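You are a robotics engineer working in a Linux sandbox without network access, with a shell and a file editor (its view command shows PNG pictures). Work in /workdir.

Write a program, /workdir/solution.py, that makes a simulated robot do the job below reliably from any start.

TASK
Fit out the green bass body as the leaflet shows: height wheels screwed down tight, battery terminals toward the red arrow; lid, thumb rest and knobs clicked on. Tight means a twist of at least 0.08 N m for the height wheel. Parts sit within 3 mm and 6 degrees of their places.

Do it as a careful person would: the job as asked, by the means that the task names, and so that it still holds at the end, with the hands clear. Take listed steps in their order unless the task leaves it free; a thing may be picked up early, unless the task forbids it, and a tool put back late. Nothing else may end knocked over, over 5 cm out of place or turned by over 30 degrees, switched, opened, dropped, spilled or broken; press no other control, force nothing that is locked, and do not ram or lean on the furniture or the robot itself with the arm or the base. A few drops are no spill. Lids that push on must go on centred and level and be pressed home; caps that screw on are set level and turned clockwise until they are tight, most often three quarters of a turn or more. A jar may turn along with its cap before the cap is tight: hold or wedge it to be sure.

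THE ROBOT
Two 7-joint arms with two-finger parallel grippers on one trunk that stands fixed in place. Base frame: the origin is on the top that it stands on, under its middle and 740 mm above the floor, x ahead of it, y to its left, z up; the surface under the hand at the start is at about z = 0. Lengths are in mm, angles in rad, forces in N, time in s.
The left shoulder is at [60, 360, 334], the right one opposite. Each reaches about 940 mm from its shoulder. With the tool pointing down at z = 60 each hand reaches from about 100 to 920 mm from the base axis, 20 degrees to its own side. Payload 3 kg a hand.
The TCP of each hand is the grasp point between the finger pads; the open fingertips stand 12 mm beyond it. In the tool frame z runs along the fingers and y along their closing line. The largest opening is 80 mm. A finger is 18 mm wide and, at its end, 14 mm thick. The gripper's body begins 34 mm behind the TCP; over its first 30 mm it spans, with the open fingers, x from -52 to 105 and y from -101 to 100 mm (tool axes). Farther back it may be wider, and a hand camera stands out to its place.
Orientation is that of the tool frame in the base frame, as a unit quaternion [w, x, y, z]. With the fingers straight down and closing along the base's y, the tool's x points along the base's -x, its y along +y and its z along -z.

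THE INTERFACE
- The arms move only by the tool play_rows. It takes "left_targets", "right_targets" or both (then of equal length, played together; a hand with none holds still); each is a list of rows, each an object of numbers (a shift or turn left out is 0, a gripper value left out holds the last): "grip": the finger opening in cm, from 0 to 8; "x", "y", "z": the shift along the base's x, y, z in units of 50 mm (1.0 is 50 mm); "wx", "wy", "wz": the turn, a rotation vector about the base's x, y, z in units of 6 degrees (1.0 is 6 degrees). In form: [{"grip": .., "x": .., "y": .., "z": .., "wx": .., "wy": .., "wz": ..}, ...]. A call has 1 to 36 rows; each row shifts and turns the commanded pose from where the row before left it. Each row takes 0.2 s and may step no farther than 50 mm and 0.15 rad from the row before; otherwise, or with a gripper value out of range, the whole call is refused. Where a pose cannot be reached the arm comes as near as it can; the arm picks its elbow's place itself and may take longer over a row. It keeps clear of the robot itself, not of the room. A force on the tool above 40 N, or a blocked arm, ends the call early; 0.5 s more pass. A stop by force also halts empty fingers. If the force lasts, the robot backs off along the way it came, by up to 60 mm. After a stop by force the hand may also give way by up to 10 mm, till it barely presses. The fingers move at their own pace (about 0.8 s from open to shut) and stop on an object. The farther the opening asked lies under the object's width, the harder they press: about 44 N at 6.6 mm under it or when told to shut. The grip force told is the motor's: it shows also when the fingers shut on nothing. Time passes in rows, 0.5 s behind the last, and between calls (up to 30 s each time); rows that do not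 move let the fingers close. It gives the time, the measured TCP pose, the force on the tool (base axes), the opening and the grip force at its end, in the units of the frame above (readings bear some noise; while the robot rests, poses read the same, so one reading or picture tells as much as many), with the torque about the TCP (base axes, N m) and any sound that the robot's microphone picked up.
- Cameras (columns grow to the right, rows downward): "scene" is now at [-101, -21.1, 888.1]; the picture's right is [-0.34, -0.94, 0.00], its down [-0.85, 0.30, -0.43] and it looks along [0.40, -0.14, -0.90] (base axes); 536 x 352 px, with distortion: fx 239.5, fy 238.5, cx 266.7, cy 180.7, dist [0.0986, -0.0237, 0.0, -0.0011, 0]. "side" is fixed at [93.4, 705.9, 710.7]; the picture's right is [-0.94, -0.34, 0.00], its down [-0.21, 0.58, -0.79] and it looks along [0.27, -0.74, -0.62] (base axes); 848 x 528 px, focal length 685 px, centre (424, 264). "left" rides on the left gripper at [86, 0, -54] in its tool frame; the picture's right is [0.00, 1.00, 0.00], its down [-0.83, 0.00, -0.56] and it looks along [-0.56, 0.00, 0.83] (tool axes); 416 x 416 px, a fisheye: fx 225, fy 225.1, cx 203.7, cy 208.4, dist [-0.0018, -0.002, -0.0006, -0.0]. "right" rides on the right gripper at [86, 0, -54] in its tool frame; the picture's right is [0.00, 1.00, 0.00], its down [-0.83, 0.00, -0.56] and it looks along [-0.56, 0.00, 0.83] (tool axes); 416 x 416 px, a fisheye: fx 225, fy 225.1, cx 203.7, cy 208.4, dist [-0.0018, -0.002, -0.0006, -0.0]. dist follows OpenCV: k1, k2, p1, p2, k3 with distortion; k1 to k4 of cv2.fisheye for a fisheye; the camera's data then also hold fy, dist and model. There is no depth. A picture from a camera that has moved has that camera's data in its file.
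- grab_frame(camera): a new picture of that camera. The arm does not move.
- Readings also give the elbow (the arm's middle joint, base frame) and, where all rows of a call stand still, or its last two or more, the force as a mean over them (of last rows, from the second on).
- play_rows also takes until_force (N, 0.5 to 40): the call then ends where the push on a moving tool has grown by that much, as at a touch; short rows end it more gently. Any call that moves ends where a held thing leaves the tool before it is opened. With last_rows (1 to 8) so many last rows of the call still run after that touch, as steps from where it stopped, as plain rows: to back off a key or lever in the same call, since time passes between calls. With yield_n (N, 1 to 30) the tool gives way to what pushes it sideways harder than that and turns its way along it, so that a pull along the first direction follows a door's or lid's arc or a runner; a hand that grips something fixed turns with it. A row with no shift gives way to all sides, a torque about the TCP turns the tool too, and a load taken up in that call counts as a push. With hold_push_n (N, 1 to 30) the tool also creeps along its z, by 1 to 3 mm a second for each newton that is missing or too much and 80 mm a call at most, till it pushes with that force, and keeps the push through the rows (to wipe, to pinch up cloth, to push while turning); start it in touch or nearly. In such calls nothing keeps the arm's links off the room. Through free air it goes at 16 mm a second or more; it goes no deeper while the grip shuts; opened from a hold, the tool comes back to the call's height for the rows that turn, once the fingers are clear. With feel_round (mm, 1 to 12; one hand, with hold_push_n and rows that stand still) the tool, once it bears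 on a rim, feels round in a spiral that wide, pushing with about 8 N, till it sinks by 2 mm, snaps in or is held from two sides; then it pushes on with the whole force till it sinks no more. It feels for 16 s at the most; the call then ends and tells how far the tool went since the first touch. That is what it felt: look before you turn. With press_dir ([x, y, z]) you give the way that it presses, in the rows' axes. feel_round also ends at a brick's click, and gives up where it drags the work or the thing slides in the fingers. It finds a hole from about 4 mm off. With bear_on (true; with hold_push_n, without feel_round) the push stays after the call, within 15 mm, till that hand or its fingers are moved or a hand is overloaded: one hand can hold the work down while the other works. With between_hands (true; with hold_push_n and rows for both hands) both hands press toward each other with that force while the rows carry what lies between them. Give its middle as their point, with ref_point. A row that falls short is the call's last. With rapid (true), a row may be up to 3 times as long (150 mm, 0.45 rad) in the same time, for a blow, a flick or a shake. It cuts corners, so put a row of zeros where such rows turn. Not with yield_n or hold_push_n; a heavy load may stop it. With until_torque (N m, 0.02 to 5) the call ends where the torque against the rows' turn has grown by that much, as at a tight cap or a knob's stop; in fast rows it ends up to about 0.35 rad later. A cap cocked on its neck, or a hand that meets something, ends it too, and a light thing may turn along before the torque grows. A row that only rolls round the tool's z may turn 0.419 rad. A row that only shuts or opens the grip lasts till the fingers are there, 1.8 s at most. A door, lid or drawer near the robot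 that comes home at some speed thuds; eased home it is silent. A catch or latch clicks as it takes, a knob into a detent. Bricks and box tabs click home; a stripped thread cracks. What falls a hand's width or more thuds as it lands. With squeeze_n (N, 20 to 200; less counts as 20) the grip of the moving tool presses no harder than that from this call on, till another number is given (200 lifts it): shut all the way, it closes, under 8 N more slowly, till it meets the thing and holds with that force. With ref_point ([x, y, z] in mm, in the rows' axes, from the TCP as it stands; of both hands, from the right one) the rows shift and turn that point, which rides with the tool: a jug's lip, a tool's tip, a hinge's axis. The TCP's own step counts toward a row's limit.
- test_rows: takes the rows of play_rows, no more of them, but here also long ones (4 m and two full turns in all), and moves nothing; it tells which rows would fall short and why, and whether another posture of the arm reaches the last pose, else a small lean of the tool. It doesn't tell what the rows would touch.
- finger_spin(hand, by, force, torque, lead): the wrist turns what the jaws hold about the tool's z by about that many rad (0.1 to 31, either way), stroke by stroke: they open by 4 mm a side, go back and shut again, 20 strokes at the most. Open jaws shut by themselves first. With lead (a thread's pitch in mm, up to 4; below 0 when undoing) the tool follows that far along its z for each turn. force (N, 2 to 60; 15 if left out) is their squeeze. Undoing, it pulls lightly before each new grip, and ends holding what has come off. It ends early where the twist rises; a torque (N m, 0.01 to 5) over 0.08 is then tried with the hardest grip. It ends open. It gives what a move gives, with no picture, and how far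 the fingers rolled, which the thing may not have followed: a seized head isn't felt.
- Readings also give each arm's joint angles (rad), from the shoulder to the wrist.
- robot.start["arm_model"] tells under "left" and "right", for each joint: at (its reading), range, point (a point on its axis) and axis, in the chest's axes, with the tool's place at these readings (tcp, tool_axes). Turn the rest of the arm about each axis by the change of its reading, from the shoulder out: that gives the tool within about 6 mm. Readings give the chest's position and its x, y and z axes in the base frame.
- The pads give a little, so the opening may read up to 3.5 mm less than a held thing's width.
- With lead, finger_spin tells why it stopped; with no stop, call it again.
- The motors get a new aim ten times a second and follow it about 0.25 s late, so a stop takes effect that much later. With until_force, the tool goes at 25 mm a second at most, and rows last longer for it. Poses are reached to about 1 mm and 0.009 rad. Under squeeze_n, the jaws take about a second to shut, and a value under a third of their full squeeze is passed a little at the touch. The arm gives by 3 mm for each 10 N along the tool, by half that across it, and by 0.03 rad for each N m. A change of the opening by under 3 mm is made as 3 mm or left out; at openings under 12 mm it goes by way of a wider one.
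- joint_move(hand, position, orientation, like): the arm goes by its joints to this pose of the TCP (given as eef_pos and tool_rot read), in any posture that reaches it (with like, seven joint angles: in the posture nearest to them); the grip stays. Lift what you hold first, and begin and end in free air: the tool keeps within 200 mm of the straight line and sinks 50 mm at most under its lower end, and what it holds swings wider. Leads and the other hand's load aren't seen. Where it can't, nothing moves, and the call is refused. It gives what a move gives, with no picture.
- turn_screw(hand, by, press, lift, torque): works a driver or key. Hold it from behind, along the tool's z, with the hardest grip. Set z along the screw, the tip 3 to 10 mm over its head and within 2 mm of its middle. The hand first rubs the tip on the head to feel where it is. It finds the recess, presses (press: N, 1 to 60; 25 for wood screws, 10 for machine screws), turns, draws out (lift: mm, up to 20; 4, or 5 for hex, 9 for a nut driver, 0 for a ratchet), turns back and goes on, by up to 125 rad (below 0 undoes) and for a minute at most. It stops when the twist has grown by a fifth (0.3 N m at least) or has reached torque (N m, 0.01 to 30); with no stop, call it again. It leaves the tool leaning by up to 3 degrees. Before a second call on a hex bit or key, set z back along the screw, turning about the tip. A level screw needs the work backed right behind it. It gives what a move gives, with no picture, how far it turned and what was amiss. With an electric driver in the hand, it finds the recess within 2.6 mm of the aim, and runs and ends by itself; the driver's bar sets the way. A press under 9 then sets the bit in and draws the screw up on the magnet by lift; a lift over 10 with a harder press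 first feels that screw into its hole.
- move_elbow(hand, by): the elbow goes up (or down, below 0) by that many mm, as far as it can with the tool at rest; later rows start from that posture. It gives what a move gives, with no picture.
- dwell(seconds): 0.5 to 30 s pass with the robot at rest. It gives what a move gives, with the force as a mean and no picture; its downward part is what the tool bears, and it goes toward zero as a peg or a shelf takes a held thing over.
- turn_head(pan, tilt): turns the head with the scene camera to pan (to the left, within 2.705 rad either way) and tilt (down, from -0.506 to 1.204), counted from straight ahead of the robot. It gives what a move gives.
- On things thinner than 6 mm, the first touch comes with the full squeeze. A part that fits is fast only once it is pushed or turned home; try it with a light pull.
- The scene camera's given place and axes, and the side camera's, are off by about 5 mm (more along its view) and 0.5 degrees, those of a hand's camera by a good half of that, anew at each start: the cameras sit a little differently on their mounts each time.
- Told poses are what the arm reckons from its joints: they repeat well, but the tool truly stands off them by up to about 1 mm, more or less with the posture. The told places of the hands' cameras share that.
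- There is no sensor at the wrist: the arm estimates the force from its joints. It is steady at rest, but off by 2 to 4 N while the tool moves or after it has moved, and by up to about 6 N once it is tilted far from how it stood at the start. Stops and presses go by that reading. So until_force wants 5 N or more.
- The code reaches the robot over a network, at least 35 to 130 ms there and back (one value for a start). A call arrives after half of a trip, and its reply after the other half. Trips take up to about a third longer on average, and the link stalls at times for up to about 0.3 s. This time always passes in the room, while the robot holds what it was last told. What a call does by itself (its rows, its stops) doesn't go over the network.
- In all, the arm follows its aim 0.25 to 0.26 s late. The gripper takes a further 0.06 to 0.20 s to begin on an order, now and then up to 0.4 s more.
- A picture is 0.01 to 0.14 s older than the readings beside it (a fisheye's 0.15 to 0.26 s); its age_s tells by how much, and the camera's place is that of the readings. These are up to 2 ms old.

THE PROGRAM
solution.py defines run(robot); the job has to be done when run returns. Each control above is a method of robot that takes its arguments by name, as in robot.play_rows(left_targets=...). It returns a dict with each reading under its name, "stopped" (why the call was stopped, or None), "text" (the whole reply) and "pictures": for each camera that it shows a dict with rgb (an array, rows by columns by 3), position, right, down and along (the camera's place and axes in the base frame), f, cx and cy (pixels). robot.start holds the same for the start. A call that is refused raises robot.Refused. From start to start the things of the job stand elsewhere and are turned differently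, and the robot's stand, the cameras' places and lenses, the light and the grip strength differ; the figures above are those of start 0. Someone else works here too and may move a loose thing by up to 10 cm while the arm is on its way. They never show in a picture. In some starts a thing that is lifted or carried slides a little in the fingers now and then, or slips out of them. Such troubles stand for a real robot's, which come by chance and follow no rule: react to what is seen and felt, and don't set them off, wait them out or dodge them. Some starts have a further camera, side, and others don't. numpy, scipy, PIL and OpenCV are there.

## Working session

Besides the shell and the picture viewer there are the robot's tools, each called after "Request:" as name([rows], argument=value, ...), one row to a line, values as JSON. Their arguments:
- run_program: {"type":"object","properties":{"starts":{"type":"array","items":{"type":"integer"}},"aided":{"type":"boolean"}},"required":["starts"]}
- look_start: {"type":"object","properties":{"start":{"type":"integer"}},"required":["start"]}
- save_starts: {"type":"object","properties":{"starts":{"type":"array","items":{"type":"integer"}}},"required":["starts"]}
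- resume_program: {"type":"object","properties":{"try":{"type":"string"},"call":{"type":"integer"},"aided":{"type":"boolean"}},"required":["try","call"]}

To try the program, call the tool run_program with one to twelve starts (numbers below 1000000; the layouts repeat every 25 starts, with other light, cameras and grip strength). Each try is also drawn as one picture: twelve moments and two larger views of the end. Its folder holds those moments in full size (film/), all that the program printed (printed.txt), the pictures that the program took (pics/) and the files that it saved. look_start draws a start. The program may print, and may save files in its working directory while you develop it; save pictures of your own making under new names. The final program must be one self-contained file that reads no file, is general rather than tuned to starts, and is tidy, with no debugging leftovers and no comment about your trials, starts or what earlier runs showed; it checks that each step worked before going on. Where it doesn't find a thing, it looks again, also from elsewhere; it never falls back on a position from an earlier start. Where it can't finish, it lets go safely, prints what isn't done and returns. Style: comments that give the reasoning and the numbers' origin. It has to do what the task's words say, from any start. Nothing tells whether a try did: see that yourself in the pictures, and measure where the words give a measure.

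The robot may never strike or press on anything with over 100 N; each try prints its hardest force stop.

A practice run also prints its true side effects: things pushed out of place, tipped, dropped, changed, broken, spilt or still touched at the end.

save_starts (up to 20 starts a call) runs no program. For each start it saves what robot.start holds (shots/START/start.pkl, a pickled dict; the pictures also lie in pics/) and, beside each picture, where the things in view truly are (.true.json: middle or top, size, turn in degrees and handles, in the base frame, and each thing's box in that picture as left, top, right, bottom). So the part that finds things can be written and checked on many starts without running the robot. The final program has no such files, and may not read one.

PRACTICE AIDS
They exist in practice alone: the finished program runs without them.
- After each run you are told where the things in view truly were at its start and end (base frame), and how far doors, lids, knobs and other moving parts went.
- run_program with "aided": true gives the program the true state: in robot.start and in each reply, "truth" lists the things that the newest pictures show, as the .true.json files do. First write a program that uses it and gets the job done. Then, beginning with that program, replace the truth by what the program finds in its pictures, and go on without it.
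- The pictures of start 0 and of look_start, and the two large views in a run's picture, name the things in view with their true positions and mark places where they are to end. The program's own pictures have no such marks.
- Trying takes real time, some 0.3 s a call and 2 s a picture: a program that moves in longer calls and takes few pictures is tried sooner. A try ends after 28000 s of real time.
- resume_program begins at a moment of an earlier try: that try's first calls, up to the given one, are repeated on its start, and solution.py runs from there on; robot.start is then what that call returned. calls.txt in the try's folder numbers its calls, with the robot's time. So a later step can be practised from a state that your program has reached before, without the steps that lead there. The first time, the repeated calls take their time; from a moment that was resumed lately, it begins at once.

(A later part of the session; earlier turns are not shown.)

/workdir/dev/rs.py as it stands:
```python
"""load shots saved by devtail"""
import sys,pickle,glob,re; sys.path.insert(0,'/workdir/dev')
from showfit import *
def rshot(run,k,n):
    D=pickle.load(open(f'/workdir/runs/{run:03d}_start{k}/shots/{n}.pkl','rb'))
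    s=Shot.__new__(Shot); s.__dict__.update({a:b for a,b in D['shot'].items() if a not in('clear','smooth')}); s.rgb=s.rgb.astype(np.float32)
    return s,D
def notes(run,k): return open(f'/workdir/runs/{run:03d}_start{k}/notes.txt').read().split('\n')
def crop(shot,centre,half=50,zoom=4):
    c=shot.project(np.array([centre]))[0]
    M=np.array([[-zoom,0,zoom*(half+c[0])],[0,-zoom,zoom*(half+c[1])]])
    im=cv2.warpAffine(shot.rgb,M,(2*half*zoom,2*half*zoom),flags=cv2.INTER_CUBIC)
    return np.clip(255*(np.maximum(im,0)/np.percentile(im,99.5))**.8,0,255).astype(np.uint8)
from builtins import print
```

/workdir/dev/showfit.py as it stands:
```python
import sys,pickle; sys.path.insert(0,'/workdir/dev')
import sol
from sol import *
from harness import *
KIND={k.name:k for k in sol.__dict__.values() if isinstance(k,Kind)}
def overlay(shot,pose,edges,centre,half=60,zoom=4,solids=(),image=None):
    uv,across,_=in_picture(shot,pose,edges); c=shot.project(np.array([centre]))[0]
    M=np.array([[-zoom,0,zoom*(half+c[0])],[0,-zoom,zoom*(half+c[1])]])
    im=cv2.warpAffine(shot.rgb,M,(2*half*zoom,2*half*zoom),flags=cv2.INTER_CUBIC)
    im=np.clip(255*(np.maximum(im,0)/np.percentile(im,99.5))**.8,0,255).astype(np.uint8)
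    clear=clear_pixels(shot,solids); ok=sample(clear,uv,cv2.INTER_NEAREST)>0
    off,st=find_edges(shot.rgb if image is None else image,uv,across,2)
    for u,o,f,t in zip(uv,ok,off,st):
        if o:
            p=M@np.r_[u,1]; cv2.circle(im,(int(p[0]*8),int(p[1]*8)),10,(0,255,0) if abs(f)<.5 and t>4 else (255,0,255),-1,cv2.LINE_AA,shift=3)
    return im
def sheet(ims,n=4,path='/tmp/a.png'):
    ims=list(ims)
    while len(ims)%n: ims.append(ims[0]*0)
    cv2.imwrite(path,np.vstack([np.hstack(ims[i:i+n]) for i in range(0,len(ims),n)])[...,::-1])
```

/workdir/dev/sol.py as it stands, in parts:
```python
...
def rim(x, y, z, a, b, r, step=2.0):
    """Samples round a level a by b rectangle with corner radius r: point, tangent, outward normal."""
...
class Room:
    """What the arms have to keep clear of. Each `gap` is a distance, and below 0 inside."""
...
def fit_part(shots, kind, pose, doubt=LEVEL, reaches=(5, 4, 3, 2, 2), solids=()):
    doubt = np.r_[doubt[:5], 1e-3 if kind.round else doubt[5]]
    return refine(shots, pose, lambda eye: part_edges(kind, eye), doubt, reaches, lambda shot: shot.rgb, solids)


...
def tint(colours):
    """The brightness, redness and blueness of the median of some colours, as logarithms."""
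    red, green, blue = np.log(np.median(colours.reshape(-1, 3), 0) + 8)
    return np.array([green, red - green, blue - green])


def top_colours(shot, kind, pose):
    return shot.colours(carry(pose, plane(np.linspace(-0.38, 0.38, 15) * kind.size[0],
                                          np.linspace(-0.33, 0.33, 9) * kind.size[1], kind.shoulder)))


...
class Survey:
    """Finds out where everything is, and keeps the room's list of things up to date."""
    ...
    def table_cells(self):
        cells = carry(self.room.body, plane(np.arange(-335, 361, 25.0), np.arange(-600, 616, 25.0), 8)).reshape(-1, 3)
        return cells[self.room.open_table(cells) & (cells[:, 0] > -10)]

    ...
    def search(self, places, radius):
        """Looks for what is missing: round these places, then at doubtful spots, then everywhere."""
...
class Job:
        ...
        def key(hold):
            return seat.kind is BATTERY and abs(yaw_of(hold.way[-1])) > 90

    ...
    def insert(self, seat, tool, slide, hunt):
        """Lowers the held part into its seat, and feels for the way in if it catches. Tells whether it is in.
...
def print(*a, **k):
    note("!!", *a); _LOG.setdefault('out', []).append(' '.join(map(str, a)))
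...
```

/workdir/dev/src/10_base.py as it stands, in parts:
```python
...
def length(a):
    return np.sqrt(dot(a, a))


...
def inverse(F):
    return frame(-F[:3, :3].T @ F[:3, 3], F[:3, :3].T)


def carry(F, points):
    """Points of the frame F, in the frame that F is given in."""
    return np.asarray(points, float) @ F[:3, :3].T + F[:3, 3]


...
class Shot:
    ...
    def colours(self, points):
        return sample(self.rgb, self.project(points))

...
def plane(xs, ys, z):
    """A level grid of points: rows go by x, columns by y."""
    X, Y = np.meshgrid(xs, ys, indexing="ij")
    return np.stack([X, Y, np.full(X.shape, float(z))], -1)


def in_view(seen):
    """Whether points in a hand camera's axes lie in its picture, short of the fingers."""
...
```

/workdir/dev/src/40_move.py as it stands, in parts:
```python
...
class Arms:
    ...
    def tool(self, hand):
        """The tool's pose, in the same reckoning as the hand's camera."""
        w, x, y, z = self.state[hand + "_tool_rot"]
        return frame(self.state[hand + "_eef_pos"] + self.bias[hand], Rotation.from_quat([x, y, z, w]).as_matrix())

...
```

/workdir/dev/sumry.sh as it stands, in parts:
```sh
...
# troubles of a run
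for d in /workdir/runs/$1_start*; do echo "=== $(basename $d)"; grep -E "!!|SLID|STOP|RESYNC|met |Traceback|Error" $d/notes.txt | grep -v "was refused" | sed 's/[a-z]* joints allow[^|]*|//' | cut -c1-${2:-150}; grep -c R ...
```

```bash
cd /workdir; sed -n '/== 16 /,$p' runs/021_start81/notes.txt | cut -c1-170 | head -32; echo; sed -n '/== 10 /,$p' runs/021_start83/notes.txt | cut -c1-200 | head -14; echo; grep -B8 -A6 "slipped" runs/021_start84/notes.txt | cut -c1-170
```

```text
[701 t=1177 s111] == 16 black knob things 19
[705 t=1181 s111] plan black knob [577. 381.] left awkward cost 3.2 yaw -75 lean -0 open 33
[710 t=1187 s112] find_again black knob 1.45 [-0.98 -0.62] -0.00
[714 t=1193 s112] grip black knob 19.60 38.70
[715 t=1194 s112] STOP play_rows left joints allow a turn about the tool's z of: [2.967, -4.189] | stopped in row 4 (left hand): the held thing left the tool; the command
[715 t=1194 s112] RESYNC [-0.53  0.53  0.48]
[715 t=1194 s112] !! black knob: the black knob slipped out of the left hand
[723 t=1203 s113] plan black knob [617. 372.] left awkward cost 3.5 yaw -60 lean 0 open 33
[726 t=1208 s114] find_again black knob 1.35 [ 0.01 -1.73] -0.00
[730 t=1213 s114] grip black knob 19.90 38.80
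[737 t=1228 s114] set [ 474.51 -245.2 ] 1.08
[744 t=1236 s114] plan black knob [ 474. -245.] right plain cost 0.4 yaw 120 lean -0 open 33
[748 t=1240 s115] find_again black knob 1.17 [-1.57  2.67] -0.00
[752 t=1243 s116] find_again black knob 1.07 [0.24 0.11] 0.00
[754 t=1246 s116] grip black knob 19.60 38.40
[762 t=1253 s118] body [-0.84 -0.5   0.03] 0.81
[764 t=1257 s118] down 8.00 [0.33 0.19] [-0.3 -1.   2. ] True
[766 t=1275 s118] down 6.50 [2.2  2.81] [-1.6  1.8  1.4] True
[767 t=1278 s118] RESYNC [4.94 0.37 0.35]
[769 t=1280 s119] body [-0.34 -0.29  0.05] 0.81
[771 t=1284 s119] down 8.54 [-0.88 -0.94] [-0.7  0.   1.4] True
[773 t=1302 s119] down 7.14 [-4.05  1.37] [-0.6  0.8  3.8] True
[774 t=1303 s119] RESYNC [-1.52 -4.09  0.34]
[775 t=1305 s119] down 7.24 [-3.36  0.97] [ 0.8 -1.3  1. ] True
[777 t=1308 s119] down 7.34 [-0.54 -0.56] [ 1.  -0.1  1.2] True
[779 t=1312 s119] down 7.14 [0.5  0.23] [ 0.  -0.4  1.5] True
[781 t=1315 s119] down 7.24 [ 0.19 -1.09] [-1.   0.7  1.2] True
[783 t=1318 s119] down 7.24 [ 1.93 -0.49] [-1.4  0.6  0.2] True
[785 t=1321 s119] down 7.24 [-1.18 -0.07] [-0.7 -0.3  1.1] True
[788 t=1325 s120] body [-0.8  -0.28  0.14] 0.80
[790 t=1330 s120] down 7.71 [ 0.81 -0.19] [ 1.6 -0.8  0. ] True
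[792 t=1348 s120] down 7.31 [-3.04  1.34] [ 0.2 -1.8  4.7] True

[588 t=1014 s110] == 10 saddle things 18
[647 t=1092 s123] plan saddle [371. 257.] left plain cost 1.0 yaw -41 lean 0 open 30
[653 t=1104 s124] find_again saddle 0.80 [-0.01  0.27] 3.79
[657 t=1107 s125] find_again saddle 0.87 [-0.53  0.05] -1.53
[659 t=1110 s125] grip saddle 15.00 27.90
[661 t=1111 s126] TRUE-IN-HAND saddle [0.35 0.03 0.38] tilt 90
[666 t=1117 s127] TRUE-IN-HAND saddle [0.73 0.14 0.66] tilt 90
[666 t=1117 s127] SLID saddle 1.58
[666 t=1117 s127] body [ 0.36 -0.44  0.05] 0.46
[666 t=1117 s127] bridge [-0.04 -0.73 -0.  ] 0.76
[668 t=1122 s127] down 5.24 [0.07 0.11] [ 2.3 -1.5  0.4] True
[670 t=1140 s127] down 5.14 [ 0.49 -3.89] [2.9 1.6 1.4] True
[671 t=1142 s127] RESYNC [-0.33 -3.99 -0.4 ]
[673 t=1144 s128] TRUE-IN-HAND saddle [ 0.16 -0.63  1.33] tilt 90

[179 t=268 s38] down 0.06 [-0.38  0.34] [ 0.1 -1.5  1.7] False
[179 t=268 s38] in at [-0.38  0.34] yaw 0.03
[184 t=274 s39] SEATED pickup [-0.34  0.15  0.53] -0.04 0.89
[184 t=274 s39] == 3 pickup things 19
[186 t=274 s39] plan pickup [ 654. -240.] right awkward cost 4.7 yaw -107 lean -25 open 52
[191 t=282 s40] find_again pickup 1.61 [ 0.08 -0.08] -0.10
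[195 t=289 s40] grip pickup 37.70 31.70
[198 t=293 s40] RESYNC [ 0.48  0.22 27.44]
[198 t=293 s40] !! pickup: the pickup slipped out of the right hand
[210 t=308 s42] plan pickup [ 617. -269.] right plain cost 0.7 yaw 76 lean 0 open 52
[213 t=313 s43] find_again pickup 1.59 [-0.02 -0.01] -0.16
[217 t=317 s44] find_again pickup 1.67 [ 0.06 -0.02] -0.00
[219 t=321 s44] grip pickup 37.70 32.30
[222 t=324 s45] STOP play_rows right joints allow a turn about the tool's z of: [3.84, -3.142] | stopped in row 4 (right hand): the held thing left the tool; the commande
[222 t=324 s45] RESYNC [0.78 0.39 0.02]
[222 t=324 s45] !! pickup: the pickup slipped out of the right hand
[232 t=337 s47] plan pickup [ 616. -269.] right plain cost 0.7 yaw 73 lean 0 open 52
[235 t=342 s48] find_again pickup 1.59 [-0.13 -0.34] -0.20
[239 t=346 s49] find_again pickup 1.67 [0.17 0.08] -0.03
[241 t=349 s49] grip pickup 37.70 31.60
[249 t=357 s51] body [-0.    0.03  0.13] 0.83
[251 t=363 s51] down -0.42 [ 0.38 -0.34] [0.4 0.  2.4] False
--
[398 t=776 s75] SEATED saddle [ 0.45 -0.25  0.01] -0.44 0.67
[398 t=776 s75] == 8 saddle things 19
[400 t=776 s75] plan saddle [570. 372.] left plain cost 0.7 yaw -44 lean 0 open 30
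[404 t=781 s76] find_again saddle 1.32 [-0.2   0.11] 1.32
[408 t=784 s77] find_again saddle 1.34 [ 0.07 -0.01] 0.54
[410 t=787 s77] grip saddle 15.10 32.20
[413 t=790 s78] STOP play_rows left joints allow a turn about the tool's z of: [3.665, -3.491] | stopped in row 4 (left hand): the held thing left the tool; the commanded
[413 t=790 s78] RESYNC [ 0.2  -0.16 -0.08]
[413 t=790 s78] !! saddle: the saddle slipped out of the left hand
[421 t=798 s79] plan saddle [570. 371.] left plain cost 0.7 yaw -44 lean 0 open 30
[424 t=802 s80] find_again saddle 1.37 [0.09 0.44] 0.65
[428 t=806 s81] find_again saddle 1.39 [0.08 0.17] 0.28
[430 t=809 s81] grip saddle 15.10 31.50
[438 t=816 s83] body [-1.01 -0.28 -0.05] 0.28
[438 t=816 s83] bridge [-0.23 -0.22 -0.  ] 0.80
```

```bash
cd /workdir; for k in 78 80 86; do grep -B2 "passed its limit" runs/021_start$k/spy.txt | sed 's/[a-z]* joints allow[^|]*//' | cut -c1-250; echo; done; grep -h -E "SLID" runs/021*/notes.txt | wc -l;  grep -c -E "SLID" runs/021*/notes.txt | tr '\n' ' '; grep -h "left the" runs/021*/spy.txt | cut -c1-200
```

```text
133 t=201.3 grab_frame {'camera': 'left'} ->  
134 t=204.0 play_rows {'left_targets': '5 rows {"z": -0.066}', 'until_force': 10} -> pos [405.6, 105.8, 16.1] F [0.5, -1.0, 1.3] w 45.9 g 0.0 
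135 t=205.8 play_rows {'left_targets': '1 rows {}', 'squeeze_n': 20} -> pos [405.7, 105.4, 16.7] F [-0.4, -0.8, 3.9] w 27.4 g 20.7 | stops so far: 1, the hardest at 40 N | stopped in row 1 (left hand): the force on the tool passed its limit at 40 N (
--
161 t=240.0 play_rows {'right_targets': '13 rows {"x": 0.022, "y": 0.024, "z": -0.072}', 'until_force': 10} -> pos [609.1, -466.9, 28.7] F [0.2, -0.1, 1.1] w 0.0 g 0.2 | stops so far: 1, the hardest at 40 N
162 t=241.2 play_rows {'right_targets': '3 rows {"z": -0.04}'} -> pos [608.9, -466.8, 24.9] F [-0.3, -0.2, 5.5] w 0.0 g 0.1 | stops so far: 1, the hardest at 40 N
163 t=244.2 play_rows {'right_targets': '14 rows {"x": -0.04, "y": -0.068}'} -> pos [587.0, -502.8, 22.9] F [1.0, 1.0, -0.1] w 0.0 g 0.0 | stops so far: 2, the hardest at 40 N | stopped in row 12 (right hand): the force on the tool passed its limit a

193 t=276.8 play_rows {'left_targets': '14 rows {"x": -0.022, "y": -0.006, "z": -0.072}', 'until_force': 10} -> pos [164.4, -234.9, 27.7] F [0.0, -1.8, -0.1] w 0.0 g 24.1 
194 t=278.0 play_rows {'left_targets': '3 rows {"z": -0.04}'} -> pos [164.4, -235.3, 24.7] F [-0.3, -3.0, 5.4] w 0.0 g 24.4 
195 t=280.6 play_rows {'left_targets': '14 rows {"x": 0.078}'} -> pos [197.2, -235.1, 24.9] F [-1.2, -1.0, 0.3] w 0.0 g 0.1 | stops so far: 1, the hardest at 40 N | stopped in row 11 (left hand): the force on the tool passed its limit at 40 N (the re

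239 t=353.5 play_rows {'left_targets': '9 rows {"x": 0.242, "y": -0.002, "z": -0.002, "wx": -0.001, "wz": 0.0}'} -> pos [274.9, -175.6, 73.3] F [0.0, 0.0, 0.4] w 37.6 g 29.0 
240 t=357.0 play_rows {'left_targets': '14 rows {"z": -0.024}', 'until_force': 7} -> pos [274.5, -175.8, 58.8] F [0.0, 1.0, 2.7] w 37.6 g 28.7 
241 t=358.0 play_rows {'left_targets': '1 rows {"grip": 4.96}'} -> pos [274.5, -175.6, 57.9] F [-0.7, -0.6, 1.1] w 45.5 g 0.2 | stops so far: 1, the hardest at 40 N | stopped in row 1 (left hand): the force on the tool passed its limit at 40 N (the r

21
runs/021_start75/notes.txt:1 runs/021_start76/notes.txt:1 runs/021_start77/notes.txt:1 runs/021_start78/notes.txt:3 runs/021_start79/notes.txt:0 runs/021_start80/notes.txt:2 runs/021_start81/notes.txt:3 runs/021_start82/notes.txt:1 runs/021_start83/notes.txt:6 runs/021_start84/notes.txt:1 runs/021_start85/notes.txt:1 runs/021_start86/notes.txt:1 108 t=169.7 play_rows {'right_targets': '8 rows {"x": 0.298, "y": -0.002, "wx": 0.0, "wy": -0.0}'} -> pos [275.0, -72.6, 73.0] F [0.8, -0.9, 1.1] w 12.2 g 0.1 right joints allow a turn about the tool'
715 t=1194.4 play_rows {'left_targets': '4 rows {"z": 0.224}'} -> pos [575.6, 381.1, 60.4] F [0.6, -0.2, -1.0] w 0.0 g 30.5 left joints allow a turn about the tool's z of: [2.967, -4.189] | stopped in
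2211 t=4149.9 joint_move {'hand': 'right', 'position': [230.51, 196.49, 130.28], 'orientation': [-0.0, -0.19, 0.98, -0.0], 'like': [0.93, 0.42, 0.34, 2.1, -0.23, 0.66, 1.05]} -> pos [223.0, 191.4, 122
391 t=748.2 joint_move {'hand': 'right', 'position': [382.11, 76.94, 130.61], 'orientation': [-0.0, 0.23, 0.97, -0.0], 'like': [1.15, 0.31, -0.21, 2.25, 0.12, 0.59, 1.31]} -> pos [371.4, 89.1, 122.0] 
198 t=293.3 play_rows {'right_targets': '9 rows {"z": -0.074}', 'until_force': 8} -> pos [603.9, -299.1, 60.0] F [1.8, 0.6, -0.1] w 0.0 g 23.5 right joints allow a turn about the tool's z of: [1.047, 
222 t=323.7 play_rows {'right_targets': '4 rows {"z": 0.224}'} -> pos [617.4, -266.8, 67.5] F [0.7, 0.4, 0.7] w 0.0 g 25.0 right joints allow a turn about the tool's z of: [3.84, -3.142] | stopped in 
413 t=790.5 play_rows {'left_targets': '4 rows {"z": 0.226}'} -> pos [570.3, 371.4, 63.6] F [2.5, 1.0, -2.0] w 0.0 g 25.1 left joints allow a turn about the tool's z of: [3.665, -3.491] | stopped in r
```

```bash
cd /workdir; cat > /tmp/v1.py <<'E'
import sys; sys.path.insert(0,'/workdir/dev')
from rs import *
ims=[]
for k,n,p in ((81,113,(617,372,9)),(81,114,(617,372,9)),(81,115,(474,-245,9)),(81,116,(474,-245,9)),(81,117,(474,-245,9)),(83,124,(371,257,7)),(83,125,(371,257,7)),(83,126,(371,257,7))):
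    s,D=rshot(21,k,n)
    t=min(D['truth'],key=lambda t:np.hypot(t['centre'][0]-p[0],t['centre'][1]-p[1])); print(t)
    ims.append(crop(s,p,38,4))
sheet(ims,4)
E
python3 /tmp/v1.py; grep -n -A12 "slipped" runs/021_start83/notes.txt | head -16 | cut -c1-150; grep -n -B3 -A4 "slipped" runs/021_start81/notes.txt | tail -8 | cut -c1-150
```

```text
{'name': 'battery lid', 'centre': [479.0, 181.0, 51.0], 'size': [66.0, 38.0, 14.0], 'yaw': 90.0, 'tilt': 0, 'foot_top_z': [44.0, 58.0]}
{'name': 'battery lid', 'centre': [479.0, 181.0, 51.0], 'size': [66.0, 38.0, 14.0], 'yaw': 90.0, 'tilt': 0, 'foot_top_z': [44.0, 58.0]}
{'name': 'pickup pad', 'centre': [376.0, 26.0, 32.0], 'size': [32.0, 82.0, 11.0], 'yaw': 91.0, 'tilt': 0, 'foot_top_z': [26.0, 37.0]}
{'name': 'pickup pad', 'centre': [376.0, 26.0, 32.0], 'size': [32.0, 82.0, 11.0], 'yaw': 91.0, 'tilt': 0, 'foot_top_z': [26.0, 37.0]}
{'name': 'pickup pad', 'centre': [376.0, 26.0, 32.0], 'size': [32.0, 82.0, 11.0], 'yaw': 91.0, 'tilt': 0, 'foot_top_z': [26.0, 37.0]}
{'name': 'saddle', 'centre': [371.0, 257.0, 7.0], 'size': [16.0, 13.0, 15.0], 'yaw': 50.0, 'tilt': 90, 'foot_top_z': [0.0, 13.0]}
{'name': 'saddle', 'centre': [371.0, 257.0, 7.0], 'size': [16.0, 13.0, 15.0], 'yaw': 50.0, 'tilt': 90, 'foot_top_z': [0.0, 13.0]}
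{'name': 'saddle', 'centre': [371.0, 257.0, 7.0], 'size': [16.0, 13.0, 15.0], 'yaw': 53.0, 'tilt': 90, 'foot_top_z': [0.0, 13.0]}
118:[391 t=748 s73] !! saddle: the saddle slipped out of the right hand
119-[490 t=885 s95] REFUSED joint_move it found no way there; nothing moved
120-[492 t=887 s95] REFUSED joint_move it found no way there; nothing moved
121-[494 t=888 s95] REFUSED joint_move it found no way there; nothing moved
122-[496 t=889 s95] REFUSED joint_move it found no way there; nothing moved
123-[501 t=897 s95] REFUSED joint_move it found no way there; nothing moved
124-[502 t=897 s95] REFUSED joint_move it found no way there; nothing moved
125-[505 t=900 s95] REFUSED joint_move it found no way there; nothing moved
126-[507 t=904 s95] REFUSED joint_move it found no way there; nothing moved
127-[560 t=974 s105] plan saddle [282. 264.] right plain cost 1.5 yaw -109 lean 0 open 30
128-[567 t=989 s106] find_again saddle 1.21 [ 0.45 -2.26] 0.13
129-[571 t=993 s107] find_again saddle 1.27 [-0.11  0.09] 0.61
130-[573 t=996 s107] grip saddle 15.20 27.70
781-[2205 t=4142 s230] find_again black knob 1.20 [0.52 0.02] -0.00
782-[2207 t=4146 s230] grip black knob 19.30 39.00
783-[2211 t=4150 s231] STOP joint_move heard: thud | stopped (right hand): the held thing left the tool; the commanded pose is now the measured one
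784:[2211 t=4150 s231] !! black knob: the black knob slipped out of the right hand
785-[2223 t=4166 s232] plan black knob [193. 185.] right plain cost 1.4 yaw -0 lean 0 open 33
786-[2227 t=4170 s233] find_again black knob 1.04 [0.58 0.22] -0.00
787-[2231 t=4173 s234] find_again black knob 0.80 [ 0.14 -0.24] -0.00
788-[2233 t=4176 s234] grip black knob 19.30 38.90
```

View /tmp/a.png

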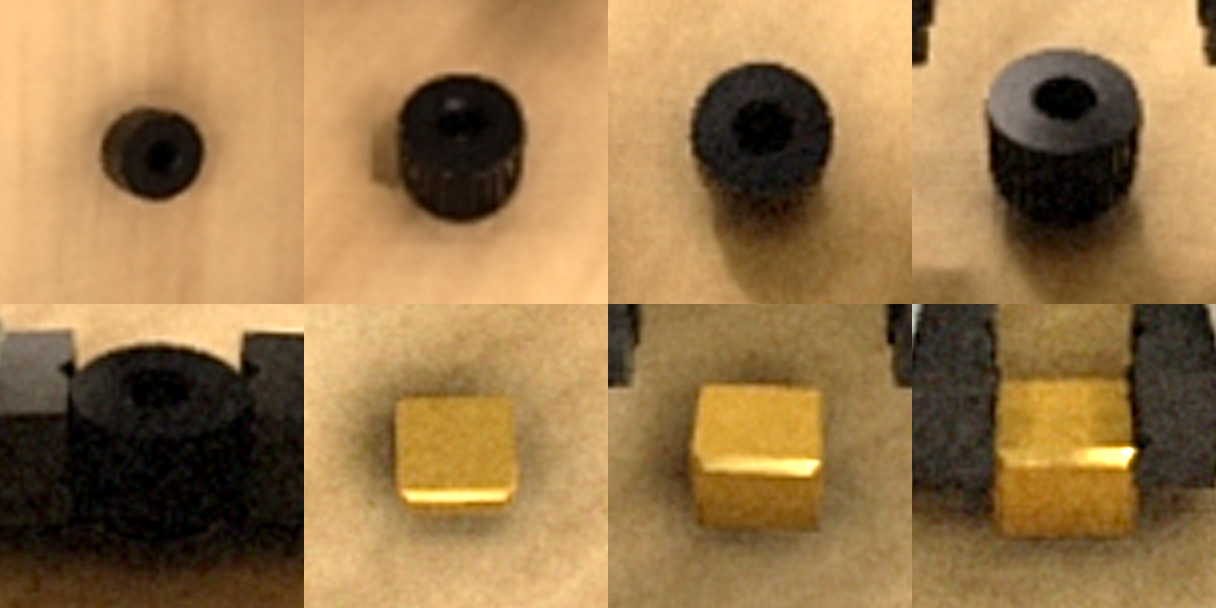

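```bash
cd /workdir; cat > /tmp/v1.py <<'E'
import sys; sys.path.insert(0,'/workdir/dev')
from rs import *
import collections
R=collections.defaultdict(list); C=collections.defaultdict(list)
ring=lambda r,z:rim(0,0,z,2*r,2*r,r,1)[:,0]
H={'saddle':(plane([0],np.linspace(-5,5,9),15)[0],plane([-3.5,3.5],np.linspace(-5,5,9),15).reshape(-1,3)),'knob':(np.vstack([ring(1,18),ring(2,18)]),ring(6,18))}
def cue(s,pose,h):
    a,b=(np.log(np.median(s.colours(carry(pose,p)).mean(-1))+8) for p in h); return b-a
for k in range(75,87):
  L=notes(21,k); wood={}
  for n in range(3,int(re.search(r' s(\d+)\]',L[0])[1])+1):
      s,D=rshot(21,k,n)
      if s.hand is None or D['body'] is None: continue
      room=Room(); room.body=D['body']; sv=Survey(None,room); cells=sv.table_cells()*[1,1,0]
      ok=in_view(carry(inverse(s.pose),cells))&(length(cells-s.eye)<330)
      if ok.sum()>5: wood.setdefault(s.hand,[]).append(s.colours(cells[ok]))
  wood={h:tint(np.vstack(v)) for h,v in wood.items()}
  for i,l in enumerate(L):
    m=re.match(r'\[\d+ t=\d+ s(\d+)\] find_again (.*) (-?[\d.]+) \[',l)
    if m and 'find_again' in L[i-1] and 'grip' in L[i+1] and ('saddle' in l or 'knob' in l):
        n=int(m[1]); kind=KIND[m[2]]
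        if len(R[kind.name,k,0])>5: continue
        s,D=rshot(21,k,n); s1,_=rshot(21,k,n-1)
        p=min([b for a,b,c in D['things'] if a==kind.name and c is None],key=lambda p:length(p[:2,3]-s.tool[:2,3]))
        bad=(k==81 and n>113 and 'black' in l) or (k==83 and n>120)
        for j,x in enumerate((s1,s)): R[kind.name,k,j].append((bad,cue(x,fit_part([x],kind,p)[0],H[kind.name.split()[-1]])))
    m=re.match(r'\[\d+ t=\d+ s(\d+)\] SEATED ([a-z ]*) \[',l)
    if m:
        s,D=rshot(21,k,int(m[1])); kind=KIND[m[2]]
        p=min([b for a,b,c in D['things'] if a==kind.name and c is not None],key=lambda p:length(p[:2,3]-carry(s.tool,(60,0,0))[:2]))
        C[kind.name].append(tint(top_colours(s,kind,p))-wood[s.hand]-kind.colour)
for nm in ('saddle','black knob','chrome knob'):
    for j in (0,1):
        v=np.array([x for key,xs in R.items() if key[0]==nm and key[2]==j for x in xs],float)
        print(nm,j,'upright',np.percentile(v[v[:,0]==0,1],[0,5,50,95,100]),'tumbled',v[v[:,0]==1,1])
for nm,v in C.items(): print(nm,len(v),'mean',np.mean(v,0),'sd',np.std(v,0),'spread',KIND[nm].spread)
E
python3 /tmp/v1.py
```

```text
saddle 0 upright [1.02 1.05 1.28 1.61 1.8 ] tumbled [ 0.01 -0.01]
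saddle 1 upright [0.8  0.88 1.14 1.41 1.54] tumbled [-0.   -0.01]
black knob 0 upright [-0.69 -0.44 -0.04  0.18  0.22] tumbled [0.67 0.53 0.6  0.89 0.3 ]
black knob 1 upright [-0.66 -0.35  0.22  0.45  0.46] tumbled [1.15 0.18 0.47 0.36 0.25]
chrome knob 0 upright [-0.14 -0.11  0.08  0.17  0.2 ] tumbled []
chrome knob 1 upright [-0.78 -0.31  0.02  0.14  0.23] tumbled []
pad 22 mean [-0.15  0.02  0.01] sd [0.27 0.02 0.05] spread [0.12 0.03 0.05]
pickup 22 mean [-0.35 -0.01  0.05] sd [0.24 0.03 0.03] spread [0.45 0.05 0.09]
height wheel 21 mean [-0.41  0.01 -0.02] sd [0.25 0.02 0.05] spread [0.28 0.04 0.07]
bridge 10 mean [-0.65  0.03 -0.02] sd [0.22 0.02 0.04] spread [0.33 0.05 0.08]
saddle 39 mean [-0.5   0.07 -0.14] sd [0.24 0.03 0.07] spread [0.33 0.09 0.19]
thumb rest 9 mean [-0.42  0.07  0.01] sd [0.29 0.05 0.04] spread [0.27 0.12 0.11]
tailpiece 9 mean [-0.43  0.03 -0.04] sd [0.23 0.03 0.05] spread [0.32 0.08 0.17]
battery 9 mean [-0.43 -0.06 -0.1 ] sd [0.12 0.15 0.02] spread [0.2  0.27 0.11]
lid 9 mean [-0.25  0.02 -0.01] sd [0.1  0.01 0.01] spread [0.35 0.04 0.07]
black knob 17 mean [-0.3  -0.06  0.05] sd [0.13 0.02 0.02] spread [0.33 0.07 0.11]
chrome knob 16 mean [-0.21 -0.01  0.02] sd [0.1  0.02 0.02] spread [0.17 0.04 0.05]
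```

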